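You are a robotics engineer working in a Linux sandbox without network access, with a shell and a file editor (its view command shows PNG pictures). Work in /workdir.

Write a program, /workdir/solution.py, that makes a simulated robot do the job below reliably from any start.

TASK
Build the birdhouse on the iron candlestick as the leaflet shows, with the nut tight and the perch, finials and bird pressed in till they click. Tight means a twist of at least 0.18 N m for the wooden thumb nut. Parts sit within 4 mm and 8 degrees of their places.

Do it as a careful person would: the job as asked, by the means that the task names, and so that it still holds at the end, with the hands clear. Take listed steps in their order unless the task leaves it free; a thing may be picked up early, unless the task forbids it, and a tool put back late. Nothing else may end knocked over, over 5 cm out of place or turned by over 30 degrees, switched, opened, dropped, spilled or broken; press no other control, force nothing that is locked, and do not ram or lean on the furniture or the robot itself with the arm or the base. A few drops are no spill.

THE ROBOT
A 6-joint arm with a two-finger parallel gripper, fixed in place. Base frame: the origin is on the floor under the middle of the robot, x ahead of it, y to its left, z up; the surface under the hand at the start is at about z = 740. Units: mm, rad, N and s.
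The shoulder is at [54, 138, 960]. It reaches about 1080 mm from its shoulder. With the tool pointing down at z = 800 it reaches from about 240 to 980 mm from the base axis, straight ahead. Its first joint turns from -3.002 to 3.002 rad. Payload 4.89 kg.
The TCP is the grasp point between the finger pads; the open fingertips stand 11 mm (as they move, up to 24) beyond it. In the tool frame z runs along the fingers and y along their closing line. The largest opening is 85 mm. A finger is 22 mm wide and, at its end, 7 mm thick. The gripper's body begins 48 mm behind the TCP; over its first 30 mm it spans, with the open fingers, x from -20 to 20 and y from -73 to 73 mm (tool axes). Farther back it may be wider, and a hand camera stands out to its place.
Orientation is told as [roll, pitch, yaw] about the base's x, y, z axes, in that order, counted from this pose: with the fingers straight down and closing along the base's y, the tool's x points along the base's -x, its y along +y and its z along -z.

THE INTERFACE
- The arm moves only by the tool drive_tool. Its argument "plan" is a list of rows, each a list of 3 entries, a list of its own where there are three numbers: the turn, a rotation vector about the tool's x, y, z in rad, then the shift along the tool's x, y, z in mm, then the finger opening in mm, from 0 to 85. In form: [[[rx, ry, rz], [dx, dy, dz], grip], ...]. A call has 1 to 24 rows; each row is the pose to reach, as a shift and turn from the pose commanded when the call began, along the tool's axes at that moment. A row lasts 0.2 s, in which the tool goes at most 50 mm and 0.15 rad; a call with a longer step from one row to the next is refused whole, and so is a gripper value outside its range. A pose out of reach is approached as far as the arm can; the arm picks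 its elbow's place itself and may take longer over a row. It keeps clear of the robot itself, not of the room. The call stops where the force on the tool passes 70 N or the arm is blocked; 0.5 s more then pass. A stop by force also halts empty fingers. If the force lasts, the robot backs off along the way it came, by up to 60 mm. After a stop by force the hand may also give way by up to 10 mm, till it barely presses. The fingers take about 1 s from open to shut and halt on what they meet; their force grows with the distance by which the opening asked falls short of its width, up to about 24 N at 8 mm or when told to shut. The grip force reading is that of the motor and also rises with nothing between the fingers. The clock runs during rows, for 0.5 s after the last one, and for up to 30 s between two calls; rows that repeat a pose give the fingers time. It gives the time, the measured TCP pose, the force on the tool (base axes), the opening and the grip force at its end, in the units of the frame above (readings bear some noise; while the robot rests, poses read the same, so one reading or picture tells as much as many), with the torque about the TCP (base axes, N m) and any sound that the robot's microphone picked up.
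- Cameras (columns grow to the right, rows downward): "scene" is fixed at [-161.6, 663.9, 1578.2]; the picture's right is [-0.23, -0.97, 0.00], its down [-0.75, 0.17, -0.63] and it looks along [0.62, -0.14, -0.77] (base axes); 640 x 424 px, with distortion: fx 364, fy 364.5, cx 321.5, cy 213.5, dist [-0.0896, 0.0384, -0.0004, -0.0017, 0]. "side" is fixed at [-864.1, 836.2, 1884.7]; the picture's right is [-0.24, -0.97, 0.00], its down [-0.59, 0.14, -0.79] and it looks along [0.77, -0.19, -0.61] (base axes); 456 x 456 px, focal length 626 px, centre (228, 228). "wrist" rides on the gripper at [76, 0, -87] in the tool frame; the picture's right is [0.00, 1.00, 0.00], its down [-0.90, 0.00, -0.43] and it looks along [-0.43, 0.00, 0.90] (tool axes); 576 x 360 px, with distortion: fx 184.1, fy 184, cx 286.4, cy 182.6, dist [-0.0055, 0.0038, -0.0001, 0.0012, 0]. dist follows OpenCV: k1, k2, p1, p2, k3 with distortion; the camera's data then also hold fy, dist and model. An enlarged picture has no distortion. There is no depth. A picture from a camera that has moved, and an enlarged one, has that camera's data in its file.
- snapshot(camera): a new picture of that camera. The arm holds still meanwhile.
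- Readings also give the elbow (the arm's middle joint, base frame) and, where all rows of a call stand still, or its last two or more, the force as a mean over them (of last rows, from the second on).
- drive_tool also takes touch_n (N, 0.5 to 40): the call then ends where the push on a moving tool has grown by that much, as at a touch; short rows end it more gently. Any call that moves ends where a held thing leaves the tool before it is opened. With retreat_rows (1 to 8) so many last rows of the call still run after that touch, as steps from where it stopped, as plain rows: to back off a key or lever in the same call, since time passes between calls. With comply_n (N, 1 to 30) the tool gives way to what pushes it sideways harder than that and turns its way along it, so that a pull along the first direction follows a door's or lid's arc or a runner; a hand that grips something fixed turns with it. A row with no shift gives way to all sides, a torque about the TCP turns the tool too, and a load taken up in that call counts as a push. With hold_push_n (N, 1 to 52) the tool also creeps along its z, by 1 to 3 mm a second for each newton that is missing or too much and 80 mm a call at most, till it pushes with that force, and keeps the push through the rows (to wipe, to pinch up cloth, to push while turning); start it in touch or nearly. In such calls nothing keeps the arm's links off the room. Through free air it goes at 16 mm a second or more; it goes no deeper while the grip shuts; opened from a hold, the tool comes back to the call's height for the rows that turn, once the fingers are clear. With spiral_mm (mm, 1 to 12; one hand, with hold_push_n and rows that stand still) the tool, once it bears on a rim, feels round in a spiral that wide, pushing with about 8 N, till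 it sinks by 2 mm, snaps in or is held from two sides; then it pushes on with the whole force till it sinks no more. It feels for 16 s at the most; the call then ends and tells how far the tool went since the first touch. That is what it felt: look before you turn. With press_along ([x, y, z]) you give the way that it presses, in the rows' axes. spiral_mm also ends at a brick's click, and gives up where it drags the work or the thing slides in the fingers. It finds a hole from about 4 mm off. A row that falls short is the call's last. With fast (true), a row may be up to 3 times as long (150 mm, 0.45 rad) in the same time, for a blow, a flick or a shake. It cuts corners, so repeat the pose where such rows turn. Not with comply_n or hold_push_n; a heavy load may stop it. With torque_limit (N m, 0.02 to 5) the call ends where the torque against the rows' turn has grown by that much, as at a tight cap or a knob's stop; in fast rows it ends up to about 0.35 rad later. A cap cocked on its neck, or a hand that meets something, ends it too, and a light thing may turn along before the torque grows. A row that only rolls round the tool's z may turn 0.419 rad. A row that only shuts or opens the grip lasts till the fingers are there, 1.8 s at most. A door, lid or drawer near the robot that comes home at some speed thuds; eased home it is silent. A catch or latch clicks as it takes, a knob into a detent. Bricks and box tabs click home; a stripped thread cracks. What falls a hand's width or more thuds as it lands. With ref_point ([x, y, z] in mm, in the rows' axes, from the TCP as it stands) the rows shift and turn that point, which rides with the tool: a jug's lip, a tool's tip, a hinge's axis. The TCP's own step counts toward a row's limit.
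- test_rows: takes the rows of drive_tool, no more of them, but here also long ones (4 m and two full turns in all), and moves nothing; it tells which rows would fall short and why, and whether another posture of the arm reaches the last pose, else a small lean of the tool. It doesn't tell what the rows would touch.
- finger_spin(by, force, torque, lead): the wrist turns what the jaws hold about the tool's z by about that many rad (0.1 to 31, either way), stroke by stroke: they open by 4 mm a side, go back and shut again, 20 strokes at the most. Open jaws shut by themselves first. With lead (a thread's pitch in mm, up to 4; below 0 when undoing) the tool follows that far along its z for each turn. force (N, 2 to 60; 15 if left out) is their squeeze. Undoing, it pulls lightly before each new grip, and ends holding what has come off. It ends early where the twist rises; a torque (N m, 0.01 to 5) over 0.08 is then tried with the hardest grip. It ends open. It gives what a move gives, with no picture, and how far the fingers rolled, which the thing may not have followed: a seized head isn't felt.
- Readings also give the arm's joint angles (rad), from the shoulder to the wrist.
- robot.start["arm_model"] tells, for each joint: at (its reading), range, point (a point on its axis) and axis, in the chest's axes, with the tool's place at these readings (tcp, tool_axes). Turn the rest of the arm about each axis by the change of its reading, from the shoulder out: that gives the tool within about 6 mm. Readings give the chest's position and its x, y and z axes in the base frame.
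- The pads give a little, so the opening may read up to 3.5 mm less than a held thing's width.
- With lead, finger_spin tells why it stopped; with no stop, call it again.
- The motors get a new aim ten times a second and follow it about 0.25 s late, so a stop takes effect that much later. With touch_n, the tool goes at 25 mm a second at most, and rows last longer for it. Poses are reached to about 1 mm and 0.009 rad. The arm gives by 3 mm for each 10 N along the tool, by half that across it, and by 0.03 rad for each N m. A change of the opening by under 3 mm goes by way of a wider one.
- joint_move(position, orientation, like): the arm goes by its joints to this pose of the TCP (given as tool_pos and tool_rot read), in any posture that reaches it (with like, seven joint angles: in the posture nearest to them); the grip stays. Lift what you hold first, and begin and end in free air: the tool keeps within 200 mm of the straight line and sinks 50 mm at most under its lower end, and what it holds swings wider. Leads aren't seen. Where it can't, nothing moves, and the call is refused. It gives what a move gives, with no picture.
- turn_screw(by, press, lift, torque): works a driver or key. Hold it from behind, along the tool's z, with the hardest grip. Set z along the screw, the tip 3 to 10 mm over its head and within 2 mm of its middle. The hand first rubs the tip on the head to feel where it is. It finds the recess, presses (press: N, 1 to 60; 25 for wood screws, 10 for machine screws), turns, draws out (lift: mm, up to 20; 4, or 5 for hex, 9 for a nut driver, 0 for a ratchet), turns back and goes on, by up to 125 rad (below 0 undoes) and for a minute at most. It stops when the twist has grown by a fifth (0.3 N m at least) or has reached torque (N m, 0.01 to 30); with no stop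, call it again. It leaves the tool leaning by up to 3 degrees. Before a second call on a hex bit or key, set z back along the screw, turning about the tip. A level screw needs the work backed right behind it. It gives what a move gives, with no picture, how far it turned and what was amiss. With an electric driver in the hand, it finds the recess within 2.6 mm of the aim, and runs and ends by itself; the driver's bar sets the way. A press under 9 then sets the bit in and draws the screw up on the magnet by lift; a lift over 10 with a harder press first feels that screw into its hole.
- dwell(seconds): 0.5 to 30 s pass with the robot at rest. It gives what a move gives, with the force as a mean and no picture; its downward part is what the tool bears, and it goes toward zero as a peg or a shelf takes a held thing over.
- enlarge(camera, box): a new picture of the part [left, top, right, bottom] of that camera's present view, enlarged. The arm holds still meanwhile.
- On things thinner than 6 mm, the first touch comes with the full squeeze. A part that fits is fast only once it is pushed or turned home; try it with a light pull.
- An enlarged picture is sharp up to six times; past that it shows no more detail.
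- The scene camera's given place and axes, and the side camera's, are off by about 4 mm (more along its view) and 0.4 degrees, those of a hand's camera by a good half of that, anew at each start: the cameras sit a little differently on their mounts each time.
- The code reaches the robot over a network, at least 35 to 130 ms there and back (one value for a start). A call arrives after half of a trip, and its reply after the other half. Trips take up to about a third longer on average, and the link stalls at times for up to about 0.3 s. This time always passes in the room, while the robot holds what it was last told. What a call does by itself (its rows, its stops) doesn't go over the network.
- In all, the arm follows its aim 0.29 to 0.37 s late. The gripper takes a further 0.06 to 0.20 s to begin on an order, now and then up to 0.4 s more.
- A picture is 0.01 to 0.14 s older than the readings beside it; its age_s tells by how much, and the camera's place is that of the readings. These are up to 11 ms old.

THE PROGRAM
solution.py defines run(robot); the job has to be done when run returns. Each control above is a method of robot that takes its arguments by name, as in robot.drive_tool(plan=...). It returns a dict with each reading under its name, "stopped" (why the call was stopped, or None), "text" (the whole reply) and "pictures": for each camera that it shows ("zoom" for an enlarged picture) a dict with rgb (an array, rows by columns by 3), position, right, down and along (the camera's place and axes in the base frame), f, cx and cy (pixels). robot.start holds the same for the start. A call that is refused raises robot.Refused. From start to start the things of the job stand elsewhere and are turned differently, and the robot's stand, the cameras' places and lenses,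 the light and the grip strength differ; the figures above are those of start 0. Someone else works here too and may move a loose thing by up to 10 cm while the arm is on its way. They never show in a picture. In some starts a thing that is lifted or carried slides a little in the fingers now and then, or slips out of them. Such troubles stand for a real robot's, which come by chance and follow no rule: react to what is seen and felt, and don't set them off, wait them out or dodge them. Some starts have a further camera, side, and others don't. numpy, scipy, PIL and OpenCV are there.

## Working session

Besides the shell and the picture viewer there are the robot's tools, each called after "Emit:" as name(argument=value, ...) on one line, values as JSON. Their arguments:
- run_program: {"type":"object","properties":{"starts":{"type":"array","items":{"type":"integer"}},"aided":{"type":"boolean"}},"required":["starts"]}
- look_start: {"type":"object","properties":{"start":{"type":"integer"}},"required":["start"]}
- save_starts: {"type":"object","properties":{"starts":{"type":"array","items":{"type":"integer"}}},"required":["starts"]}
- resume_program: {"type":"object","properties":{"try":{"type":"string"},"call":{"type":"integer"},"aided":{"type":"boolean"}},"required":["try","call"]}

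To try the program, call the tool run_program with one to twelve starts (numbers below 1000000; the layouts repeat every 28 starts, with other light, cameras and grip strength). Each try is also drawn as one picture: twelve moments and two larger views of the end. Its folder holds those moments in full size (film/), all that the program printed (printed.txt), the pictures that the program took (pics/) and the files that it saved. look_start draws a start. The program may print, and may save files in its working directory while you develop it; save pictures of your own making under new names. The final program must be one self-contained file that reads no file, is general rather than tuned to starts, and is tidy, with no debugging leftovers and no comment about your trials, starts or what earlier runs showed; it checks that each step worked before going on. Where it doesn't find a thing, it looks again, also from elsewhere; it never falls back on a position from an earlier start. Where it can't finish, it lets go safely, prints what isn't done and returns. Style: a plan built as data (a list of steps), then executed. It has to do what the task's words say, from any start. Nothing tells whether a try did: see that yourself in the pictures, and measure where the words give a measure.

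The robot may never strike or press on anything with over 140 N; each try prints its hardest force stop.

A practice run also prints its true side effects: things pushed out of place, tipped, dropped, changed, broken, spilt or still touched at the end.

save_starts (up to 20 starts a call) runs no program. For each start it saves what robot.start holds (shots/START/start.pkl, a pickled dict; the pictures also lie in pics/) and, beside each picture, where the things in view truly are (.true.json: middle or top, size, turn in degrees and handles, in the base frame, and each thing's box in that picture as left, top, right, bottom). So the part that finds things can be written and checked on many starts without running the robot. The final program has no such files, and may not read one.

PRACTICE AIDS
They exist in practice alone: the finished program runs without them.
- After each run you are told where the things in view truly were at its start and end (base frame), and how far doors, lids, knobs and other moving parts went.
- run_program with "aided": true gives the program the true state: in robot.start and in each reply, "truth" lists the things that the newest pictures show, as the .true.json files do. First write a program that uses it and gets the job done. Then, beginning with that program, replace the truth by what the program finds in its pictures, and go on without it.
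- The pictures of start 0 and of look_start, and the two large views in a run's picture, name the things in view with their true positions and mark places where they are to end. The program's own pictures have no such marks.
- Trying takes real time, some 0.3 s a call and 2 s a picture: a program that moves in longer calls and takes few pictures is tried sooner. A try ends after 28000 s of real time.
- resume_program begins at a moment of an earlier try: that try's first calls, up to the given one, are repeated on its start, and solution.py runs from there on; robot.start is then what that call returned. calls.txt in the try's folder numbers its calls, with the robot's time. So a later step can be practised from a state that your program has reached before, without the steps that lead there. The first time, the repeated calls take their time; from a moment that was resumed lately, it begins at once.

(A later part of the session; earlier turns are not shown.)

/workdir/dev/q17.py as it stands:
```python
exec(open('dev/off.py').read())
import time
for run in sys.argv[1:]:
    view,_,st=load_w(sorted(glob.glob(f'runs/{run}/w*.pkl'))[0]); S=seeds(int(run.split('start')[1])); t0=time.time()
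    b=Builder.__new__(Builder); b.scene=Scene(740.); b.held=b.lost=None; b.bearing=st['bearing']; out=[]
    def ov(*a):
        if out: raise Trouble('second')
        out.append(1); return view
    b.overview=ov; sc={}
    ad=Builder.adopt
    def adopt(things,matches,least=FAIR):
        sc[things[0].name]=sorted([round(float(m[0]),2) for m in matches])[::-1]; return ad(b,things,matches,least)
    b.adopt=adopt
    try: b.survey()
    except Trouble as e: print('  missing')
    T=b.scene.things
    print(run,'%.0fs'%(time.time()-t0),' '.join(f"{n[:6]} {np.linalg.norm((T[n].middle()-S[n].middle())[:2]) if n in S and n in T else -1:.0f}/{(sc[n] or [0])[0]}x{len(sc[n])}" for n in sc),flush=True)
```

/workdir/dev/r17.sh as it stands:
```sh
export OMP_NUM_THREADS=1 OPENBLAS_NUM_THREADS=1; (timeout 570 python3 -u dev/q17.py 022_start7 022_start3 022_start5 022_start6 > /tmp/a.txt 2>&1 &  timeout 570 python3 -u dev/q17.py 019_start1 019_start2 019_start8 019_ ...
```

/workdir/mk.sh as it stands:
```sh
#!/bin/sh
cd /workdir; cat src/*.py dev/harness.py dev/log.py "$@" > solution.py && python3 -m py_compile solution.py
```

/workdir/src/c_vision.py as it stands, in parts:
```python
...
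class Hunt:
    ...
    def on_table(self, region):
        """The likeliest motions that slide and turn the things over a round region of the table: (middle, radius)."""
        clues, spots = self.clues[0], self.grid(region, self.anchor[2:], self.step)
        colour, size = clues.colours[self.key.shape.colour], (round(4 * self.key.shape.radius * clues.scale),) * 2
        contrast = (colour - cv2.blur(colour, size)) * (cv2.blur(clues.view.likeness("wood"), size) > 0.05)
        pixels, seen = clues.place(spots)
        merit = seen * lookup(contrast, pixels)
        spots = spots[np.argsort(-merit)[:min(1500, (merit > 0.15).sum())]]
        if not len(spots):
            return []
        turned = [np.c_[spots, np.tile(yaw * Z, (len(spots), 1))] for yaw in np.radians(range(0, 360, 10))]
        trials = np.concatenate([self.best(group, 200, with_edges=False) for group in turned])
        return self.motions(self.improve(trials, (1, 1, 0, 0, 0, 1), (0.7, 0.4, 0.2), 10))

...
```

View /workdir/pics/m.jpg

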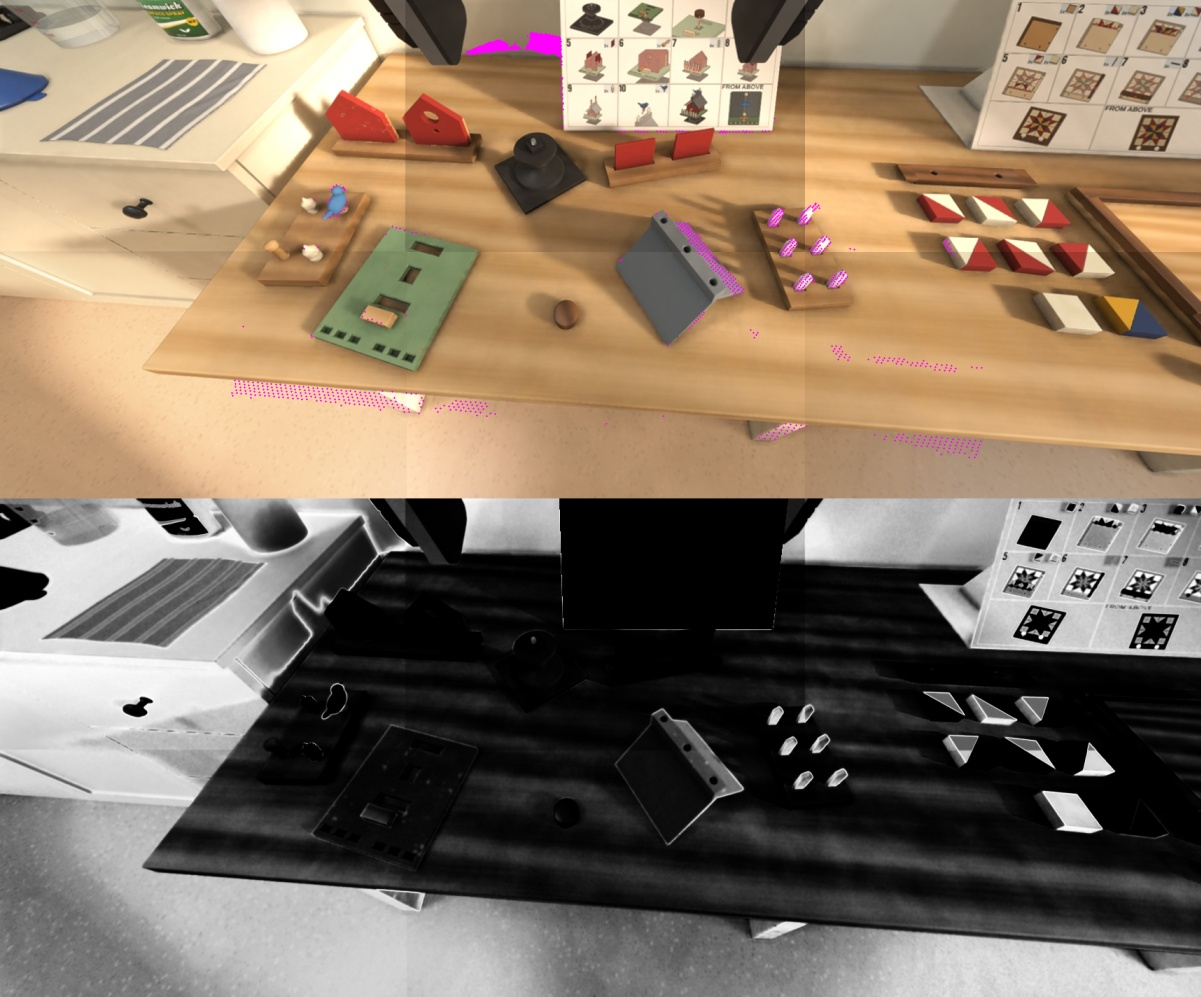

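```bash
cd /workdir && sed -i 's/self.best(group, 200, with_edges=False) for group in turned/self.best(group, 800, with_edges=False) for group in turned/' src/c_vision.py && sh dev/r17.sh
```

```text
022_start7 43s gable  2/0.7x2 wall r 3/0.78x4 leafle -1/0.87x19 floor 0/0.66x2 candle 2/0.56x8 roof 3/0.77x4 picket 2/0.73x7 tray 1/0.64x2 nut 2/0.82x20
022_start3 46s gable  1/0.83x2 wall r 3/0.87x4 leafle -1/0.88x16 floor 3/0.66x2 candle 1/0.75x8 roof 2/0.84x4 picket 3/0.78x2 tray 2/0.66x2 nut 2/0.85x20
022_start5 41s gable  3/0.68x2 wall r 4/0.65x4 leafle -1/0.81x20 floor 4/0.66x2 candle 5/0.66x8 roof 4/0.69x4 picket 4/0.73x4 tray 7/0.62x2 nut 2/0.82x20
022_start6 40s gable  1/0.72x2 wall r 1/0.76x6 leafle -1/0.89x19 floor 1/0.78x3 candle 2/0.64x8 roof 1/0.68x4 picket 1/0.81x5 tray 2/0.73x2 nut 1/0.87x20
019_start1 42s gable  2/0.79x2 wall r 3/0.74x5 leafle -1/0.9x18 floor 3/0.66x1 candle 2/0.59x7 roof 1/0.79x4 picket 1/0.68x4 tray 4/0.61x2 nut 4/0.83x20
019_start2 45s gable  2/0.68x2 wall r 0/0.62x4 leafle -1/0.86x20 floor 1/0.64x2 candle 4/0.68x8 roof 1/0.58x4 picket 0/0.76x7 tray 3/0.65x2 nut 2/0.84x20
019_start8 41s gable  3/0.83x4 wall r 3/0.84x4 leafle -1/0.9x20 floor 3/0.65x2 candle 4/0.7x8 roof 3/0.78x4 picket 3/0.79x7 tray 4/0.67x3 nut 2/0.84x20
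019_start9 41s gable  5/0.8x2 wall r 4/0.56x2 leafle -1/0.9x20 floor 2/0.65x2 candle 5/0.65x8 roof 3/0.73x4 picket 4/0.78x4 tray 5/0.68x2 nut 2/0.84x20
```

```bash
cd /workdir && ./mk.sh
```

```text
(no output)
```

Emit:
run_program(starts=[0,2,3,4,5,6,7,8])

```text
start 0: the program ran to its end; ended at 1590 s after 697 calls; force stops 0; side effects: none; picture: runs/023_start0/film.png
truly, at the start (base frame, mm): iron candlestick middle [453.0, 491.0, 787.0], turned -29.0 degrees; birdhouse floor middle [267.0, 565.0, 753.0], turned -39.0 degrees; plain back gable middle [273.0, 825.0, 815.0], turned -49.0 degrees; front gable middle [367.0, 716.0, 816.0], turned -49.0 degrees; side wall middle [606.0, 518.0, 784.0], turned -41.0 degrees; side wall middle [688.0, 448.0, 784.0], turned -41.0 degrees; birdhouse roof middle [501.0, 308.0, 786.0], turned -132.0 degrees; fence picket middle [688.0, 313.0, 773.0], turned -42.0 degrees; fence picket middle [722.0, 350.0, 773.0], turned -42.0 degrees; fence picket middle [756.0, 387.0, 773.0], turned -42.0 degrees; fence picket middle [724.0, 281.0, 773.0], turned -42.0 degrees; fence picket middle [757.0, 317.0, 773.0], turned -42.0 degrees; fence picket middle [791.0, 354.0, 773.0], turned -42.0 degrees; wooden thumb nut middle [498.0, 632.0, 749.0], turned -141.0 degrees; pine perch middle [103.0, 710.0, 777.0], turned -72.0 degrees; ridge finial middle [179.0, 735.0, 774.0], turned -72.0 degrees
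truly, at the end (base frame, mm): iron candlestick middle [452.0, 491.0, 787.0], turned -29.0 degrees; birdhouse floor middle [442.0, 472.0, 828.0], turned -29.0 degrees; plain back gable middle [471.0, 526.0, 882.0], turned 151.0 degrees; front gable middle [433.0, 457.0, 882.0], turned -29.0 degrees; side wall middle [524.0, 448.0, 749.0], turned -41.0 degrees; side wall middle [688.0, 448.0, 784.0], turned -41.0 degrees; birdhouse roof middle [501.0, 308.0, 786.0], turned -132.0 degrees; fence picket middle [688.0, 313.0, 773.0], turned -42.0 degrees; fence picket middle [722.0, 350.0, 773.0], turned -42.0 degrees; fence picket middle [756.0, 387.0, 773.0], turned -42.0 degrees; fence picket middle [724.0, 281.0, 773.0], turned -42.0 degrees; fence picket middle [757.0, 317.0, 773.0], turned -42.0 degrees; fence picket middle [791.0, 354.0, 773.0], turned -42.0 degrees; wooden thumb nut middle [452.0, 491.0, 836.0], turned -144.0 degrees; pine perch middle [103.0, 710.0, 777.0], turned -72.0 degrees; ridge finial middle [179.0, 735.0, 774.0], turned -72.0 degrees
 1 at [525. 448. 748.] up [ 0.18 -0.98  0.04] in None
#225 choose_move Trouble the hand cannot get at the wall 1
#253 found wall 1 at [525. 448. 748.] up [-0.16  0.99  0.06] in None
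#253 choose_move Trouble the hand cannot get at the wall 1
#281 found wall 1 at [525. 448. 748.] up [-0.2   0.98  0.04] in None
#281 choose_move Trouble the hand cannot get at the wall 1
#308 found wall 1 at [525. 448. 749.] up [-0.17  0.98  0.05] in None
#308 choose_move Trouble the hand cannot get at the wall 1
#337 found wall 1 at [524. 448. 749.] up [-0.15  0.99  0.04] in None
#337 choose_move Trouble the hand cannot get at the wall 1
#366 found wall 1 at [525. 448. 748.] up [-0.2   0.98  0.04] in None
#366 choose_move Trouble the hand cannot get at the wall 1
#393 found wall 1 at [524. 448. 749.] up [-0.15  0.99  0.05] in None
#393 choose_move Trouble the hand cannot get at the wall 1
#420 found wall 1 at [524. 448. 749.] up [-0.15  0.99  0.05] in None
#420 choose_move Trouble the hand cannot get at the wall 1
#447 found wall 1 at [524. 448. 749.] up [-0.15  0.99  0.05] in None
#447 choose_move Trouble the hand cannot get at the wall 1
#474 found wall 1 at [524. 448. 749.] up [-0.15  0.99  0.05] in None
#474 choose_move Trouble the hand cannot get at the wall 1
#502 found wall 1 at [524. 448. 749.] up [-0.15  0.99  0.05] in None
#502 choose_move Trouble the hand cannot get at the wall 1
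#531 found wall 1 at [524. 448. 748.] up [-0.11  0.99  0.04] in None
#531 choose_move Trouble the hand cannot get at the wall 1
#559 found wall 1 at [524. 448. 749.] up [-0.16  0.99  0.05] in None
#559 choose_move Trouble the hand cannot get at the wall 1
#587 found wall 1 at [525. 449. 747.] up [ 0.15 -0.99  0.04] in None
#587 choose_move Trouble the hand cannot get at the wall 1
#614 found wall 1 at [525. 448. 748.] up [-0.17  0.98  0.04] in None
#614 choose_move Trouble the hand cannot get at the wall 1
#642 found wall 1 at [524. 448. 749.] up [-0.15  0.99  0.04] in None
#642 choose_move Trouble the hand cannot get at the wall 1
#668 found wall 1 at [524. 448. 749.] up [-0.15  0.99  0.04] in None
#668 choose_move Trouble the hand cannot get at the wall 1
#696 found wall 1 at [524. 448. 749.] up [-0.15  0.99  0.03] in None
#696 choose_move Trouble the hand cannot get at the wall 1
Stopped: the hand cannot get at the wall 1.
Not done: a side wall, a side wall, the perch, a picket, a picket, a picket, a picket, a picket, a picket, the roof, a finial, a finial, the bird.
calls 697 real 2369

start 2: the program ran to its end; ended at 2081 s after 1299 calls; force stops 0; side effects: none; picture: runs/023_start2/film.png
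truly, at the start (base frame, mm): iron candlestick middle [633.0, 570.0, 787.0], turned -56.0 degrees; birdhouse floor middle [389.0, 611.0, 753.0], turned 31.0 degrees; plain back gable middle [420.0, 837.0, 815.0], turned -42.0 degrees; front gable middle [527.0, 741.0, 816.0], turned -42.0 degrees; side wall middle [770.0, 459.0, 784.0], turned -44.0 degrees; side wall middle [847.0, 383.0, 784.0], turned -44.0 degrees; birdhouse roof middle [610.0, 321.0, 786.0], turned 144.0 degrees; fence picket middle [686.0, 163.0, 773.0], turned -23.0 degrees; fence picket middle [706.0, 209.0, 773.0], turned -23.0 degrees; fence picket middle [726.0, 255.0, 773.0], turned -23.0 degrees; fence picket middle [730.0, 144.0, 773.0], turned -23.0 degrees; fence picket middle [750.0, 190.0, 773.0], turned -23.0 degrees; fence picket middle [770.0, 236.0, 773.0], turned -23.0 degrees; wooden thumb nut middle [481.0, 486.0, 749.0], turned -117.0 degrees; pine perch middle [237.0, 738.0, 777.0], turned -31.0 degrees; ridge finial middle [278.0, 807.0, 774.0], turned -31.0 degrees
truly, at the end (base frame, mm): iron candlestick middle [631.0, 569.0, 787.0], turned -56.0 degrees; birdhouse floor middle [613.0, 556.0, 828.0], turned -56.0 degrees; plain back gable middle [665.0, 591.0, 882.0], turned 124.0 degrees; front gable middle [599.0, 547.0, 882.0], turned -56.0 degrees; side wall middle [654.0, 536.0, 865.0], turned 34.0 degrees; side wall middle [610.0, 602.0, 865.0], turned 34.0 degrees; birdhouse roof middle [610.0, 321.0, 786.0], turned 144.0 degrees; fence picket middle [564.0, 501.0, 844.0], turned -56.0 degrees; fence picket middle [543.0, 532.0, 844.0], turned 124.0 degrees; fence picket middle [726.0, 255.0, 773.0], turned -23.0 degrees; fence picket middle [398.0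, 593.0, 766.0], turned -56.0 degrees; fence picket middle [750.0, 190.0, 773.0], turned -23.0 degrees; fence picket middle [770.0, 236.0, 773.0], turned -23.0 degrees; wooden thumb nut middle [631.0, 569.0, 836.0], turned -86.0 degrees; pine perch middle [580.0, 534.0, 867.0], turned -56.0 degrees; ridge finial middle [278.0, 807.0, 774.0], turned -31.0 degrees
#250 found wall 2 at [609. 602. 865.] up [0.   0.01 1.  ] in floor
#373 set Trouble the picket 2 does not go in
#412 set Trouble the picket 2 does not go in
#522 set Trouble the picket 4 does not go in
#565 set Trouble the picket 4 does not go in
#642 set Trouble the picket 4 does not go in
#684 set Trouble the picket 4 does not go in
#760 set Trouble the picket 4 does not go in
#802 set Trouble the picket 4 does not go in
#880 set Trouble the picket 4 does not go in
#923 set Trouble the picket 4 does not go in
#999 set Trouble the picket 4 does not go in
#1041 set Trouble the picket 4 does not go in
#1130 set Trouble the picket 4 does not go in
#1172 set Trouble the picket 4 does not go in
#1250 set Trouble the picket 4 does not go in
#1292 set Trouble the picket 4 does not go in
Stopped: the picket 4 does not go in.
Not done: a picket, a picket, a picket, a picket, the roof, a finial, a finial, the bird.
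calls 1299 real 3417

start 3: the program ran to its end; ended at 1199 s after 584 calls; force stops 0; side effects: none; picture: runs/023_start3/film.png
truly, at the start (base frame, mm): iron candlestick middle [470.0, 623.0, 787.0], turned -134.0 degrees; birdhouse floor middle [241.0, 640.0, 753.0], turned -53.0 degrees; plain back gable middle [366.0, 923.0, 815.0], turned -20.0 degrees; front gable middle [501.0, 874.0, 816.0], turned -20.0 degrees; side wall middle [652.0, 560.0, 784.0], turned -54.0 degrees; side wall middle [715.0, 472.0, 784.0], turned -54.0 degrees; birdhouse roof middle [522.0, 390.0, 786.0], turned -154.0 degrees; fence picket middle [585.0, 260.0, 773.0], turned -40.0 degrees; fence picket middle [617.0, 298.0, 773.0], turned -40.0 degrees; fence picket middle [649.0, 337.0, 773.0], turned -40.0 degrees; fence picket middle [622.0, 229.0, 773.0], turned -40.0 degrees; fence picket middle [654.0, 268.0, 773.0], turned -40.0 degrees; fence picket middle [686.0, 306.0, 773.0], turned -40.0 degrees; wooden thumb nut middle [354.0, 421.0, 749.0], turned -8.0 degrees; pine perch middle [166.0, 844.0, 777.0], turned -38.0 degrees; ridge finial middle [214.0, 907.0, 774.0], turned -38.0 degrees
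truly, at the end (base frame, mm): iron candlestick middle [470.0, 623.0, 787.0], turned -134.0 degrees; birdhouse floor middle [354.0, 494.0, 765.0], turned -41.0 degrees; plain back gable middle [366.0, 923.0, 815.0], turned -20.0 degrees; front gable middle [501.0, 874.0, 816.0], turned -20.0 degrees; side wall middle [652.0, 560.0, 784.0], turned -54.0 degrees; side wall middle [715.0, 472.0, 784.0], turned -54.0 degrees; birdhouse roof middle [524.0, 389.0, 786.0], turned -154.0 degrees; fence picket middle [585.0, 260.0, 773.0], turned -40.0 degrees; fence picket middle [617.0, 298.0, 773.0], turned -40.0 degrees; fence picket middle [649.0, 337.0, 773.0], turned -40.0 degrees; fence picket middle [622.0, 229.0, 773.0], turned -40.0 degrees; fence picket middle [654.0, 268.0, 773.0], turned -40.0 degrees; fence picket middle [686.0, 306.0, 773.0], turned -40.0 degrees; wooden thumb nut middle [350.0, 422.0, 749.0], turned -3.0 degrees; pine perch middle [166.0, 844.0, 777.0], turned -38.0 degrees; ridge finial middle [214.0, 907.0, 774.0], turned -38.0 degrees
 Trouble the floor does not go in
#121 travel Trouble the floor slipped out
#149 found floor at [354. 492. 751.] up [ 0.05  0.1  -0.99] in None
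#149 choose_move Trouble the hand cannot get at the floor
#176 found floor at [353. 492. 751.] up [-0.05 -0.1  -0.99] in None
#176 choose_move Trouble the hand cannot get at the floor
#203 found floor at [353. 492. 750.] up [ 0.05  0.1  -0.99] in None
#203 choose_move Trouble the hand cannot get at the floor
#231 found floor at [353. 492. 750.] up [ 0.05  0.1  -0.99] in None
#231 choose_move Trouble the hand cannot get at the floor
#259 found floor at [354. 492. 750.] up [ 0.05  0.1  -0.99] in None
#259 choose_move Trouble the hand cannot get at the floor
#285 found floor at [354. 492. 750.] up [ 0.05  0.1  -0.99] in None
#285 choose_move Trouble the hand cannot get at the floor
#313 found floor at [354. 492. 750.] up [ 0.05  0.1  -0.99] in None
#313 choose_move Trouble the hand cannot get at the floor
#339 found floor at [354. 493. 750.] up [ 0.05  0.1  -0.99] in None
#339 choose_move Trouble the hand cannot get at the floor
#367 found floor at [353. 492. 751.] up [ 0.05  0.1  -0.99] in None
#367 choose_move Trouble the hand cannot get at the floor
#395 found floor at [353. 492. 750.] up [ 0.05  0.1  -0.99] in None
#395 choose_move Trouble the hand cannot get at the floor
#422 found floor at [354. 493. 750.] up [ 0.05  0.1  -0.99] in None
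#422 choose_move Trouble the hand cannot get at the floor
#449 found floor at [353. 492. 750.] up [ 0.05  0.1  -0.99] in None
#449 choose_move Trouble the hand cannot get at the floor
#477 found floor at [353. 492. 750.] up [ 0.05  0.1  -0.99] in None
#477 choose_move Trouble the hand cannot get at the floor
#504 found floor at [353. 492. 750.] up [ 0.05  0.1  -0.99] in None
#504 choose_move Trouble the hand cannot get at the floor
#531 found floor at [354. 493. 750.] up [ 0.05  0.1  -0.99] in None
#531 choose_move Trouble the hand cannot get at the floor
#557 found floor at [354. 493. 750.] up [ 0.05  0.1  -0.99] in None
#557 choose_move Trouble the hand cannot get at the floor
#583 found floor at [354. 492. 750.] up [ 0.05  0.1  -0.99] in None
#583 choose_move Trouble the hand cannot get at the floor
Stopped: the hand cannot get at the floor.
Not done: the floor on the candlestick, the nut, the back gable, the front gable, a side wall, a side wall, the perch, a picket, a picket, a picket, a picket, a picket, a picket, the roof, a finial, a finial, the bird.
calls 584 real 1818

start 4: the program ran to its end; ended at 1422 s after 852 calls; force stops 0; side effects: house front is still touched; picture: runs/023_start4/film.png
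truly, at the start (base frame, mm): iron candlestick middle [543.0, 617.0, 787.0], turned -58.0 degrees; birdhouse floor middle [281.0, 634.0, 753.0], turned 135.0 degrees; plain back gable middle [279.0, 884.0, 815.0], turned -41.0 degrees; front gable middle [388.0, 791.0, 816.0], turned -41.0 degrees; side wall middle [685.0, 521.0, 784.0], turned -36.0 degrees; side wall middle [772.0, 457.0, 784.0], turned -36.0 degrees; birdhouse roof middle [594.0, 391.0, 786.0], turned -9.0 degrees; fence picket middle [670.0, 281.0, 773.0], turned -47.0 degrees; fence picket middle [707.0, 315.0, 773.0], turned -47.0 degrees; fence picket middle [743.0, 349.0, 773.0], turned -47.0 degrees; fence picket middle [702.0, 246.0, 773.0], turned -47.0 degrees; fence picket middle [739.0, 280.0, 773.0], turned -47.0 degrees; fence picket middle [776.0, 314.0, 773.0], turned -47.0 degrees; wooden thumb nut middle [462.0, 308.0, 749.0], turned 6.0 degrees; pine perch middle [95.0, 768.0, 777.0], turned -65.0 degrees; ridge finial middle [168.0, 803.0, 774.0], turned -65.0 degrees
truly, at the end (base frame, mm): iron candlestick middle [543.0, 617.0, 787.0], turned -58.0 degrees; birdhouse floor middle [524.0, 605.0, 828.0], turned -58.0 degrees; plain back gable middle [576.0, 638.0, 882.0], turned 122.0 degrees; front gable middle [391.0, 789.0, 932.0], turned -41.0 degrees; side wall middle [685.0, 521.0, 784.0], turned -36.0 degrees; side wall middle [772.0, 457.0, 784.0], turned -36.0 degrees; birdhouse roof middle [594.0, 391.0, 786.0], turned -9.0 degrees; fence picket middle [670.0, 281.0, 773.0], turned -47.0 degrees; fence picket middle [707.0, 315.0, 773.0], turned -47.0 degrees; fence picket middle [743.0, 349.0, 773.0], turned -47.0 degrees; fence picket middle [702.0, 246.0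, 773.0], turned -47.0 degrees; fence picket middle [739.0, 280.0, 773.0], turned -47.0 degrees; fence picket middle [776.0, 314.0, 773.0], turned -47.0 degrees; wooden thumb nut middle [543.0, 617.0, 836.0], turned -59.0 degrees; pine perch middle [95.0, 768.0, 777.0], turned -65.0 degrees; ridge finial middle [168.0, 803.0, 774.0], turned -65.0 degrees
#56 set Trouble the floor does not go in
#100 line_up Trouble the nut sits askew in the fingers
#105 line_up Trouble the nut sits askew in the fingers
#110 line_up Trouble the nut sits askew in the fingers
#142 found nut at [288. 637. 748.] up [-0.01 -0.02  1.  ] in None
#248 set Trouble the back gable does not go in
#297 set Trouble the back gable does not go in
#331 set Trouble the back gable does not go in
#365 found back gable at [279. 637. 807.] up [-0.  0.  1.] in None
#420 set Trouble the back gable does not go in
#456 set Trouble the back gable does not go in
#494 set Trouble the back gable does not go in
#527 found back gable at [280. 640. 807.] up [0.   0.01 1.  ] in None
#581 set Trouble the back gable does not go in
#630 set Trouble the back gable does not go in
#668 set Trouble the back gable does not go in
#701 found back gable at [281. 640. 806.] up [-0.  0.  1.] in None
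#806 set Trouble the front gable does not go in
#842 set Trouble the front gable does not go in
   ~~~~~~~~~~~^^^^^^
  File "solution.py", line 1848, in g
    try: r = f(self, *a, **k)
             ~^^^^^^^^^^^^^^^
  File "solution.py", line 1372, in locate
    or self.search(things, view, region)):
       ~~~~~~~~~~~^^^^^^^^^^^^^^^^^^^^^^
  File "solution.py", line 1321, in search
    *Hunt(things, [view], self.scene.others(self.lost, *things), self.scene.table).on_table(region)]
     ~~~~^^^^^^^^^^^^^^^^^^^^^^^^^^^^^^^^^^^^^^^^^^^^^^^^^^^^^^^^^^^^^^^^^^^^^^^^^
  File "solution.py", line 654, in __init__
    key = self.key = max(self.painted, key=lambda t: t.shape.radius)
                     ~~~^^^^^^^^^^^^^^^^^^^^^^^^^^^^^^^^^^^^^^^^^^^^
ValueError: max() iterable argument is empty

calls 852 real 2315

start 5: the program ran to its end; ended at 1318 s after 817 calls; force stops 0; side effects: none; picture: runs/023_start5/film.png
truly, at the start (base frame, mm): iron candlestick middle [475.0, 669.0, 787.0], turned -45.0 degrees; birdhouse floor middle [321.0, 766.0, 753.0], turned -140.0 degrees; plain back gable middle [368.0, 934.0, 815.0], turned -44.0 degrees; front gable middle [471.0, 833.0, 816.0], turned -44.0 degrees; side wall middle [648.0, 687.0, 784.0], turned -39.0 degrees; side wall middle [733.0, 620.0, 784.0], turned -39.0 degrees; birdhouse roof middle [582.0, 520.0, 786.0], turned 133.0 degrees; fence picket middle [602.0, 354.0, 773.0], turned -54.0 degrees; fence picket middle [643.0, 384.0, 773.0], turned -54.0 degrees; fence picket middle [683.0, 413.0, 773.0], turned -54.0 degrees; fence picket middle [631.0, 315.0, 773.0], turned -54.0 degrees; fence picket middle [671.0, 345.0, 773.0], turned -54.0 degrees; fence picket middle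 [711.0, 375.0, 773.0], turned -54.0 degrees; wooden thumb nut middle [184.0, 709.0, 749.0], turned 51.0 degrees; pine perch middle [108.0, 875.0, 777.0], turned -76.0 degrees; ridge finial middle [185.0, 895.0, 774.0], turned -76.0 degrees
truly, at the end (base frame, mm): iron candlestick middle [475.0, 669.0, 787.0], turned -45.0 degrees; birdhouse floor middle [459.0, 653.0, 828.0], turned -45.0 degrees; plain back gable middle [503.0, 697.0, 882.0], turned 135.0 degrees; front gable middle [447.0, 640.0, 883.0], turned -45.0 degrees; side wall middle [503.0, 641.0, 865.0], turned 45.0 degrees; side wall middle [447.0, 697.0, 865.0], turned -135.0 degrees; birdhouse roof middle [474.0, 668.0, 929.0], turned 135.0 degrees; fence picket middle [422.0, 589.0, 844.0], turned -45.0 degrees; fence picket middle [437.0, 574.0, 844.0], turned -45.0 degrees; fence picket middle [453.0, 558.0, 844.0], turned -46.0 degrees; fence picket middle [395.0, 616.0, 844.0], turned -45.0 degrees; fence picket middle [380.0, 631.0, 844.0], turned 134.0 degrees; fence picket middle [364.0, 646.0, 844.0], turned 134.0 degrees; wooden thumb nut middle [475.0, 669.0, 836.0], turned 16.0 degrees; pine perch middle [431.0, 624.0, 867.0], turned -44.0 degrees; ridge finial middle [439.0, 632.0, 987.0], turned -74.0 degrees
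#34 pick Trouble the floor has been moved
#363 set Trouble the picket 1 does not go in
#403 set Trouble the picket 1 does not go in
The birdhouse is built.
calls 817 real 2273

start 6: the program ran to its end; ended at 2487 s after 1462 calls; force stops 0; side effects: none; picture: runs/023_start6/film.png
truly, at the start (base frame, mm): iron candlestick middle [577.0, 507.0, 787.0], turned -166.0 degrees; birdhouse floor middle [396.0, 608.0, 753.0], turned -52.0 degrees; plain back gable middle [595.0, 832.0, 815.0], turned -20.0 degrees; front gable middle [731.0, 783.0, 816.0], turned -20.0 degrees; side wall middle [779.0, 542.0, 784.0], turned -50.0 degrees; side wall middle [849.0, 460.0, 784.0], turned -50.0 degrees; birdhouse roof middle [714.0, 387.0, 786.0], turned 52.0 degrees; fence picket middle [744.0, 226.0, 773.0], turned -37.0 degrees; fence picket middle [774.0, 266.0, 773.0], turned -37.0 degrees; fence picket middle [804.0, 306.0, 773.0], turned -37.0 degrees; fence picket middle [783.0, 197.0, 773.0], turned -37.0 degrees; fence picket middle [813.0, 237.0, 773.0], turned -37.0 degrees; fence picket middle [843.0, 277.0, 773.0], turned -37.0 degrees; wooden thumb nut middle [645.0, 298.0, 749.0], turned -145.0 degrees; pine perch middle [328.0, 788.0, 777.0], turned -38.0 degrees; ridge finial middle [378.0, 850.0, 774.0], turned -38.0 degrees
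truly, at the end (base frame, mm): iron candlestick middle [575.0, 506.0, 787.0], turned -164.0 degrees; birdhouse floor middle [553.0, 500.0, 828.0], turned -75.0 degrees; plain back gable middle [613.0, 516.0, 882.0], turned 105.0 degrees; front gable middle [536.0, 495.0, 883.0], turned -75.0 degrees; side wall middle [585.0, 467.0, 865.0], turned 15.0 degrees; side wall middle [565.0, 544.0, 865.0], turned 15.0 degrees; birdhouse roof middle [575.0, 506.0, 929.0], turned 105.0 degrees; fence picket middle [489.0, 463.0, 844.0], turned 105.0 degrees; fence picket middle [495.0, 441.0, 844.0], turned -75.0 degrees; fence picket middle [500.0, 420.0, 844.0], turned -73.0 degrees; fence picket middle [479.0, 499.0, 844.0], turned 105.0 degrees; fence picket middle [473.0, 521.0, 844.0], turned 105.0 degrees; fence picket middle [467.0, 542.0, 844.0], turned 105.0 degrees; wooden thumb nut middle [575.0, 506.0, 836.0], turned -109.0 degrees; pine perch middle [514.0, 489.0, 867.0], turned -75.0 degrees; ridge finial middle [527.0, 492.0, 987.0], turned -15.0 degrees
#361 set Trouble the picket 6 does not go in
#405 set Trouble the picket 6 does not go in
#484 set Trouble the picket 6 does not go in
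#526 set Trouble the picket 6 does not go in
#605 set Trouble the picket 6 does not go in
#644 set Trouble the picket 6 does not go in
#722 set Trouble the picket 6 does not go in
#761 set Trouble the picket 6 does not go in
#839 set Trouble the picket 6 does not go in
#883 set Trouble the picket 6 does not go in
#960 set Trouble the picket 6 does not go in
#1025 found picket 6 at [487. 463. 844.] up [ 0.  -0.1  1. ] in floor
#1275 found roof at [575. 506. 930.] up [0.   0.   0.99] in floor
#1344 found finial 1 at [622. 518. 987.] up [0.03 0.   0.96] in roof
#1408 found finial 2 at [526. 493. 987.] up [0.01 0.   0.96] in roof
Not done: the perch, a picket, a finial.
calls 1462 real 3927

start 7: the program ran to its end; ended at 3115 s after 1344 calls; force stops 0; side effects: none; picture: runs/023_start7/film.png
truly, at the start (base frame, mm): iron candlestick middle [433.0, 551.0, 787.0], turned 19.0 degrees; birdhouse floor middle [366.0, 749.0, 753.0], turned -137.0 degrees; plain back gable middle [365.0, 983.0, 815.0], turned -36.0 degrees; front gable middle [482.0, 898.0, 816.0], turned -36.0 degrees; side wall middle [708.0, 622.0, 784.0], turned -45.0 degrees; side wall middle [784.0, 545.0, 784.0], turned -45.0 degrees; birdhouse roof middle [627.0, 495.0, 786.0], turned -128.0 degrees; fence picket middle [672.0, 344.0, 773.0], turned -36.0 degrees; fence picket middle [702.0, 384.0, 773.0], turned -36.0 degrees; fence picket middle [731.0, 424.0, 773.0], turned -36.0 degrees; fence picket middle [711.0, 315.0, 773.0], turned -36.0 degrees; fence picket middle [740.0, 356.0, 773.0], turned -36.0 degrees; fence picket middle [770.0, 396.0, 773.0], turned -36.0 degrees; wooden thumb nut middle [166.0, 748.0, 749.0], turned -42.0 degrees; pine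 perch middle [206.0, 839.0, 777.0], turned -32.0 degrees; ridge finial middle [247.0, 907.0, 774.0], turned -32.0 degrees
truly, at the end (base frame, mm): iron candlestick middle [433.0, 551.0, 787.0], turned 19.0 degrees; birdhouse floor middle [412.0, 543.0, 828.0], turned -70.0 degrees; plain back gable middle [501.0, 595.0, 793.0], turned 75.0 degrees; front gable middle [396.0, 537.0, 882.0], turned -70.0 degrees; side wall middle [453.0, 517.0, 865.0], turned 22.0 degrees; side wall middle [427.0, 591.0, 865.0], turned 20.0 degrees; birdhouse roof middle [627.0, 495.0, 786.0], turned -128.0 degrees; fence picket middle [327.0, 682.0, 747.0], turned 43.0 degrees; fence picket middle [702.0, 384.0, 773.0], turned -36.0 degrees; fence picket middle [731.0, 424.0, 773.0], turned -36.0 degrees; fence picket middle [711.0, 315.0, 773.0], turned -36.0 degrees; fence picket middle [740.0, 355.0, 773.0], turned -36.0 degrees; fence picket middle [770.0, 395.0, 773.0], turned -36.0 degrees; wooden thumb nut middle [433.0, 551.0, 836.0], turned -94.0 degrees; pine perch middle [374.0, 530.0, 867.0], turned -70.0 degrees; ridge finial middle [247.0, 907.0, 774.0], turned -32.0 degrees
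#302 set Trouble the wall 1 does not go in
#420 set Trouble the picket 6 does not go in
#473 set Trouble the picket 6 does not go in
#550 set Trouble the picket 6 does not go in
#643 set Trouble the picket 6 does not go in
#765 line_up Trouble the picket 6 could not be lined up
#851 locate Trouble the candlestick is not to be found
#919 locate Trouble the candlestick is not to be found
#955 locate Trouble the candlestick is not to be found
#962 travel Trouble the picket 6 slipped out
#990 found picket 6 at [673. 343. 773.] up [0.   0.01 1.  ] in picket rack
#1038 locate Trouble the candlestick is not to be found
#1072 locate Trouble the candlestick is not to be found
#1109 set Trouble the picket 6 does not go in
#1144 found picket 6 at [337. 695. 767.] up [-0.  0.  1.] in None
#1196 locate Trouble the candlestick is not to be found
#1231 locate Trouble the candlestick is not to be found
#1302 locate Trouble the candlestick is not to be found
#1338 locate Trouble the candlestick is not to be found
Stopped: the candlestick is not to be found.
Not done: a picket, a picket, a picket, a picket, a picket, a picket, the roof, a finial, a finial, the bird.
calls 1344 real 5026

start 8: the program ran to its end; ended at 1613 s after 761 calls; force stops 0; side effects: none; picture: runs/023_start8/film.png
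truly, at the start (base frame, mm): iron candlestick middle [619.0, 684.0, 787.0], turned 127.0 degrees; birdhouse floor middle [354.0, 674.0, 753.0], turned 139.0 degrees; plain back gable middle [366.0, 950.0, 815.0], turned -49.0 degrees; front gable middle [460.0, 840.0, 816.0], turned -49.0 degrees; side wall middle [788.0, 574.0, 784.0], turned -58.0 degrees; side wall middle [845.0, 482.0, 784.0], turned -58.0 degrees; birdhouse roof middle [653.0, 458.0, 786.0], turned -125.0 degrees; fence picket middle [709.0, 292.0, 773.0], turned -36.0 degrees; fence picket middle [738.0, 332.0, 773.0], turned -36.0 degrees; fence picket middle [767.0, 373.0, 773.0], turned -36.0 degrees; fence picket middle [747.0, 264.0, 773.0], turned -36.0 degrees; fence picket middle [777.0, 304.0, 773.0], turned -36.0 degrees; fence picket middle [806.0, 345.0, 773.0], turned -36.0 degrees; wooden thumb nut middle [540.0, 387.0, 749.0], turned -119.0 degrees; pine perch middle [174.0, 791.0, 777.0], turned -29.0 degrees; ridge finial middle [213.0, 861.0, 774.0], turned -29.0 degrees
truly, at the end (base frame, mm): iron candlestick middle [618.0, 683.0, 787.0], turned 125.0 degrees; birdhouse floor middle [599.0, 670.0, 828.0], turned -55.0 degrees; plain back gable middle [651.0, 705.0, 882.0], turned 125.0 degrees; front gable middle [571.0, 650.0, 886.0], turned -55.0 degrees; side wall middle [788.0, 574.0, 784.0], turned -58.0 degrees; side wall middle [391.0, 606.0, 743.0], turned 86.0 degrees; birdhouse roof middle [653.0, 458.0, 786.0], turned -125.0 degrees; fence picket middle [709.0, 292.0, 773.0], turned -36.0 degrees; fence picket middle [738.0, 332.0, 773.0], turned -36.0 degrees; fence picket middle [767.0, 373.0, 773.0], turned -36.0 degrees; fence picket middle [747.0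, 264.0, 773.0], turned -36.0 degrees; fence picket middle [777.0, 304.0, 773.0], turned -36.0 degrees; fence picket middle [806.0, 345.0, 773.0], turned -36.0 degrees; wooden thumb nut middle [618.0, 683.0, 836.0], turned -74.0 degrees; pine perch middle [174.0, 791.0, 777.0], turned -29.0 degrees; ridge finial middle [213.0, 861.0, 774.0], turned -29.0 degrees
277 examine Trouble the wall 2 cannot be made out in the fingers
#292 examine Trouble the wall 2 cannot be made out in the fingers
#323 found wall 2 at [391. 607. 742.] up [0.04 1.   0.01] in None
#323 choose_move Trouble the hand cannot get at the wall 2
#351 found wall 2 at [392. 605. 742.] up [-0.03  1.    0.03] in None
#351 choose_move Trouble the hand cannot get at the wall 2
#378 found wall 2 at [391. 606. 742.] up [-0.   -1.    0.02] in None
#378 choose_move Trouble the hand cannot get at the wall 2
#406 found wall 2 at [391. 606. 742.] up [-0.03  1.    0.03] in None
#406 choose_move Trouble the hand cannot get at the wall 2
#434 found wall 2 at [392. 606. 741.] up [-0.03  1.    0.02] in None
#434 choose_move Trouble the hand cannot get at the wall 2
#461 found wall 2 at [391. 607. 742.] up [-0.04 -1.    0.01] in None
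#461 choose_move Trouble the hand cannot get at the wall 2
#489 found wall 2 at [391. 606. 742.] up [0.05 1.   0.  ] in None
#489 choose_move Trouble the hand cannot get at the wall 2
#516 found wall 2 at [392. 605. 742.] up [-0.    1.    0.02] in None
#516 choose_move Trouble the hand cannot get at the wall 2
#544 found wall 2 at [392. 607. 741.] up [0.04 1.   0.01] in None
#544 choose_move Trouble the hand cannot get at the wall 2
#571 found wall 2 at [392. 606. 741.] up [ 0.03 -1.    0.02] in None
#571 choose_move Trouble the hand cannot get at the wall 2
#597 found wall 2 at [391. 606. 742.] up [0.04 1.   0.  ] in None
#597 choose_move Trouble the hand cannot get at the wall 2
#624 found wall 2 at [392. 606. 741.] up [-0.03  1.    0.01] in None
#624 choose_move Trouble the hand cannot get at the wall 2
#651 found wall 2 at [392. 606. 741.] up [0.   1.   0.01] in None
#651 choose_move Trouble the hand cannot get at the wall 2
#679 found wall 2 at [391. 606. 741.] up [-0.02  1.    0.01] in None
#679 choose_move Trouble the hand cannot get at the wall 2
#706 found wall 2 at [392. 607. 742.] up [0.03 1.   0.01] in None
#706 choose_move Trouble the hand cannot get at the wall 2
#732 found wall 2 at [391. 606. 742.] up [-0.02  1.    0.02] in None
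#732 choose_move Trouble the hand cannot get at the wall 2
#760 found wall 2 at [391. 606. 742.] up [-0.05 -1.    0.01] in None
#760 choose_move Trouble the hand cannot get at the wall 2
Stopped: the hand cannot get at the wall 2.
Not done: a side wall, a side wall, the perch, a picket, a picket, a picket, a picket, a picket, a picket, the roof, a finial, a finial, the bird.
calls 761 real 2415
```

```bash
cd /workdir; for s in 0 2 3 4 5 6 7 8; do echo "== $s"; grep mount runs/023_start$s/log.txt; done; sed -n 1,110p runs/023_start4/log.txt | cut -c1-170
```

```text
== 0
  mount 1.4 -4.0 -0.9 / 0.0 0.0 -0.1 table 740.3 fixed -1.2 2.6 4.8 / 0.4 0.2 -0.4
== 2
  mount -0.1 0.0 0.4 / 0.2 0.0 -0.1 table 740.0 fixed -1.7 3.4 6.6 / 0.2 -0.1 -0.2
== 3
  mount 0.5 2.6 -1.6 / -0.1 0.0 -0.2 table 740.1 fixed -0.8 -0.0 -2.2 / 0.1 0.3 -0.2
== 4
  mount 0.9 -2.0 -4.4 / 0.2 0.0 0.0 table 740.4 fixed 7.4 -0.6 3.1 / -0.1 -0.4 -0.1
== 5
  mount 0.2 0.9 -3.0 / 0.2 -0.0 -0.1 table 740.3 fixed 2.1 0.3 4.0 / -0.1 -0.3 -0.3
== 6
  mount 0.5 1.0 -3.6 / -0.1 0.0 0.1 table 739.8 fixed -5.4 3.2 0.3 / 0.3 0.1 -0.3
== 7
  mount 1.0 1.2 -4.3 / 0.0 -0.2 0.0 table 740.4 fixed 0.2 -0.4 3.2 / 0.3 0.1 0.1
== 8
  mount -1.2 0.9 0.0 / 0.1 -0.2 0.1 table 740.0 fixed 2.9 -1.1 2.5 / 0.4 -0.2 0.0
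    #1 t2.2 drive 7  p[183.6, 444.7, 1252.5] F[0.4, 0.4, -0.8] w85.6   
    #2 t5.4 drive 12  p[370.8, 410.9, 1252.1] F[0.2, 1.1, -0.5] w85.6   
  v0 search gable rack ok 0.73 0.73 | 336.5 838.2 0.0 / 0.3 -0.3 -40.7
  v0 search wall rack ok 0.69 0.69 0.69 0.69 | 732.2 491.4 0.9 / 0.3 0.0 -36.1
  v0 search leaflet ok 0.91 0.91 0.63 0.63 0.63 | 822.1 532.3 2.3 / -0.3 -0.1 -49.8
  v0 search floor ok 0.68 0.68 | 269.6 621.3 -1.0 / -0.3 -0.3 134.5
  v0 search candlestick ok 0.60 0.60 0.60 0.60 0.60 | 549.1 621.7 -2.9 / 0.0 -0.2 31.7
  v0 search roof ok 0.74 0.74 0.72 0.72 | 599.1 394.5 -1.2 / -0.1 0.3 170.5
  v0 search picket rack ok 0.77 0.78 0.78 0.77 0.77 | 726.3 300.6 1.5 / 0.0 -0.4 132.6
  v0 search tray ok 0.61 0.60 | 145.8 768.2 -2.1 / 0.3 -0.1 -64.4
  v0 search nut ok 0.76 0.77 0.77 0.77 0.77 | 466.0 311.3 -0.0 / 0.0 0.0 -36.1
    #11 t40.7 drive 13  p[278.8, 691.3, 1252.2] F[0.1, 0.6, 0.3] w85.6   
    #12 t44.2 drive 14  p[291.6, 729.4, 909.9] F[0.5, 0.3, 0.4] w85.6   
    #15 t48.9 drive 13  p[260.4, 563.6, 909.7] F[-0.4, 0.1, -1.2] w85.6   
    #16 t49.9 drive 1  p[260.6, 562.8, 906.7] F[-0.5, 1.1, 0.0] w85.6   
    #19 t53.5 drive 8  p[397.4, 610.1, 906.5] F[0.2, -0.1, -1.0] w85.6   
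    #20 t54.5 drive 1  p[397.5, 609.9, 901.4] F[0.0, 0.1, -0.2] w85.6   
    #23 t56.8 drive 1  p[397.1, 609.9, 909.2] F[0.6, -0.1, -0.6] w85.6   
    #24 t61.6 drive 20  p[336.3, 713.6, 909.4] F[0.4, 0.2, -0.5] w85.6   
  mount 0.9 -2.0 -4.4 / 0.2 0.0 0.0 table 740.4 fixed 7.4 -0.6 3.1 / -0.1 -0.4 -0.1
STEP 0 call 27
PICK floor -> candlestick cost 0.9 off 0 lean -0 w40 play 0 real 196
    #28 t68.4 drive 14  p[310.0, 662.0, 909.9] F[-0.4, -0.6, 0.2] w56.5   
    #29 t69.8 drive 3  p[309.8, 662.2, 842.1] F[0.3, 0.5, -0.2] w56.5   
  v1 locate floor ok 0.60 0.60 | 0.1 0.2 0.2 / -0.0 0.0 0.0
    #32 t72.6 drive 4  p[309.5, 661.0, 795.6] F[-0.7, 0.1, 0.2] w56.5   
    #33 t74.2 drive 4 {'touch_n': 6} p[310.4, 661.6, 777.9] F[-0.2, -0.6, -1.1] w56.5   
  v2 pick floor ok 0.61 | 0.1 -0.2 0.0 / -0.0 0.0 -0.1
    #36 t77.7 drive 1  p[310.4, 661.6, 778.1] F[0.2, 0.1, 0.7] w39.9   
    #37 t79.1 drive 3  p[310.0, 662.4, 789.9] F[-0.7, -0.1, -1.4] w39.9   
    #38 t80.3 drive 2  p[309.0, 662.3, 829.0] F[-0.7, 0.4, -0.9] w39.9   
    #39 t81.3 drive 1  p[310.2, 662.1, 829.5] F[-0.3, 0.0, -1.3] w39.9   
  v4 examine floor ok 0.48 0.58 0.48 0.36 0.24 | 0.3 6.9 -0.1 / 0.2 -0.1 -0.2
  snug 0.43 of 0.00
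    #43 t85.7 drive 6  p[309.8, 661.5, 962.7] F[0.5, 0.4, -1.0] w39.9   
    #44 t89.4 drive 15  p[458.8, 632.5, 965.1] F[1.1, 0.5, -2.5] w39.9   
    #45 t92.8 drive 13  p[583.9, 579.0, 963.0] F[0.1, 0.3, -1.6] w39.9   
    #46 t94.0 drive 2  p[583.3, 580.2, 933.0] F[-0.7, 0.1, -1.4] w39.9   
  v5 locate candlestick ok 0.61 0.61 | -0.6 0.1 -0.0 / -0.0 -0.0 0.0
    #49 t97.4 drive 6  p[483.1, 579.8, 932.4] F[-0.3, 0.3, -1.3] w39.9   
    #50 t98.6 drive 2  p[483.3, 581.2, 887.5] F[-0.3, -1.4, -1.3] w39.9   
  snug 0.35 of 0.43
  lined up for candlestick
    #53 t101.1 drive 2  p[483.5, 580.3, 876.0] F[0.5, -0.4, -1.6] w39.9   
    #54 t104.9 drive 15 {'touch_n': 6} p[483.3, 579.9, 850.2] F[-1.4, -0.9, 2.3] w39.9   
    #55 t106.7 drive 5  p[483.8, 579.7, 876.1] F[0.1, -0.6, -1.9] w39.9   
    #56 t107.9 drive 2  p[483.7, 579.7, 886.6] F[0.7, -0.3, -1.5] w39.9   
  !! set Trouble the floor does not go in
    #57 t109.1 drive 2  p[483.6, 579.8, 925.3] F[0.1, 0.5, -2.3] w39.9   
    #58 t110.0 drive 1  p[483.6, 579.5, 925.8] F[-0.3, 0.5, -1.4] w39.9   
  v7 examine floor FAIL 0.14 0.37 0.34 0.25 0.25 | 0.0 0.0 0.0 / 0.0 0.0 0.0
    #62 t113.4 drive 2  p[483.4, 579.6, 971.1] F[0.4, 0.2, -1.3] w39.9   
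    #63 t114.3 drive 1  p[483.4, 579.5, 971.2] F[-0.1, -0.5, -1.5] w39.9   
  v9 examine floor FAIL 0.16 0.35 0.31 0.22 0.22 | 0.0 0.0 0.0 / 0.0 0.0 0.0
    #67 t117.7 drive 2  p[483.0, 580.1, 1021.0] F[0.3, 0.7, -0.7] w39.9   
    #68 t118.7 drive 1  p[483.1, 580.1, 1021.1] F[-1.0, -0.3, -1.0] w39.9   
  v11 examine floor ok 0.13 0.41 0.32 0.24 0.22 | 0.2 -6.9 10.4 / 9.0 -0.0 0.1
  snug 0.65 of 0.43
    #72 t123.0 drive 6  p[592.4, 585.5, 1021.4] F[0.8, 0.9, -1.5] w39.9   
    #73 t124.5 drive 4  p[592.5, 585.4, 932.5] F[-0.5, -0.3, -0.9] w39.9   
  v12 locate candlestick ok 0.77 0.77 | 0.3 -0.2 0.1 / 0.0 0.0 -0.1
    #76 t127.5 drive 4  p[492.2, 584.5, 932.4] F[-0.4, 1.1, -0.9] w39.9   
    #77 t128.7 drive 2  p[492.6, 585.7, 887.3] F[0.6, -0.1, -1.7] w39.9   
  snug 0.64 of 0.65
  lined up for candlestick
    #80 t131.2 drive 2  p[491.7, 585.4, 875.7] F[0.8, 0.0, -1.7] w39.9   
    #81 t135.0 drive 15 {'touch_n': 6} p[491.4, 585.7, 852.4] F[0.1, 0.2, 0.7] w39.9 stopped in row 15: the force on the tool changed by as much   
  left -0.2 -0.3 0.3 / 0.1 -0.2 -0.1
    #82 t136.2 drive 1  p[491.4, 585.7, 852.4] F[0.3, 0.4, -0.3] w47.3   
    #83 t137.9 drive 5  p[499.8, 591.4, 911.7] F[0.0, -0.4, -0.3] w47.3   
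  v13 check floor ok 0.61 | -0.3 -0.5 0.6 / -0.2 0.1 -0.1
  check True 0.9 0.2
STEP 1 call 85
PICK nut -> floor cost 2.0 off 0 lean 0 w34 play 0 real 348
    #86 t142.4 drive 9  p[462.0, 307.8, 911.0] F[-0.9, -0.4, 1.0] w50.6   
    #87 t144.0 drive 4  p[461.8, 308.1, 831.4] F[0.2, -0.1, -0.3] w50.6   
  v14 locate nut ok 0.81 0.82 | -0.3 0.3 -0.0 / 0.0 -0.0 -0.7
    #90 t146.8 drive 4  p[461.5, 307.8, 783.5] F[-0.7, -0.7, 0.3] w50.6   
    #91 t148.4 drive 4 {'touch_n': 6} p[461.7, 308.0, 766.5] F[0.2, 0.4, 0.9] w50.6   
  v15 pick nut ok 0.82 | -0.1 -0.2 -0.1 / -0.4 0.3 0.0
    #94 t151.2 drive 1  p[461.7, 308.0, 766.6] F[0.1, -0.1, 0.1] w33.5   
    #95 t152.6 drive 3  p[462.3, 308.2, 778.2] F[0.3, -1.4, -0.2] w33.5   
    #96 t153.8 drive 2  p[461.9, 308.0, 818.4] F[0.0, 0.9, -0.9] w33.5   
    #97 t155.2 drive 3  p[462.2, 307.5, 819.1] F[0.0, -0.3, -1.1] w33.5   
  v17 examine nut ok 0.55 0.58 0.56 0.56 0.54 | 0.5 0.9 2.3 / 24.3 -13.9 -0.0
  snug 0.67 of 0.65
  !! line_up Trouble the nut sits askew in the fingers
    #101 t158.4 drive 2  p[462.2, 307.7, 858.3] F[-0.2, 0.9, -0.6] w33.5   
    #102 t160.1 drive 4  p[461.7, 308.0, 858.0] F[-0.3, -0.5, 0.8] w33.5   
  v19 examine nut ok 0.68 0.71 0.68 0.67 0.52 | 0.3 0.2 2.0 / 0.7 -0.4 0.1
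  snug 0.93 of 0.67
  !! line_up Trouble the nut sits askew in the fingers
    #106 t163.3 drive 2  p[461.7, 308.1, 898.6] F[0.0, -0.7, 0.4] w33.5   
    #107 t164.3 drive 1  p[461.6, 308.1, 898.5] F[0.8, 0.3, -0.3] w33.5   
  v21 examine nut ok 0.65 0.65 0.65 0.65 0.59 | -0.4 -0.7 0.8 / -2.4 1.3 0.1
  snug 0.85 of 0.93
  !! line_up Trouble the nut sits askew in the fingers
    #111 t171.3 drive 20  p[281.3, 639.5, 898.2] F[-0.2, 0.4, -0.2] w33.5   
    #112 t172.9 drive 4  p[283.2, 639.6, 801.0] F[0.1, 0.2, 0.8] w33.5   
    #113 t175.9 drive 17 {'touch_n': 4} p[283.6, 639.8, 770.0] F[0.0, 0.0, 0.8] w33.5 stopped in row 12: the force on the tool changed by as much   
    #114 t177.3 drive 1  p[283.6, 639.8, 770.0] F[0.9, -0.4, -0.2] w49.4   
    #115 t179.1 drive 5  p[269.8, 647.8, 827.5] F[-0.9, 0.1, 0.4] w49.4   
RECOVER nut 287.6 636.1 749.0 / 14.6 -29.6 -12.8
    #116 t181.9 drive 10  p[269.6, 647.1, 1074.5] F[0.3, 0.1, 0.1] w85.3   
    #117 t183.9 drive 6  p[277.3, 621.3, 1073.0] F[0.2, -0.9, -0.4] w85.3   
    #120 t187.9 drive 10  p[317.1, 577.5, 1073.0] F[0.0, 0.1, 0.4] w85.3   
    #121 t188.9 drive 1  p[316.8, 577.6, 1065.8] F[-0.1, -0.6, -1.0] w85.3   
    #124 t194.8 drive 19  p[220.6, 610.9, 1065.6] F[1.1, 0.0, 0.4] w85.3   
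  v24 seek nut ok 0.39 0.75 0.75 0.74 0.73 | -4.7 -1.5 -8.9 / -32.2 15.5 -66.9
    #127 t207.4 drive 10  p[295.9, 659.3, 1066.2] F[0.9, -0.8, 0.2] w85.3   
```

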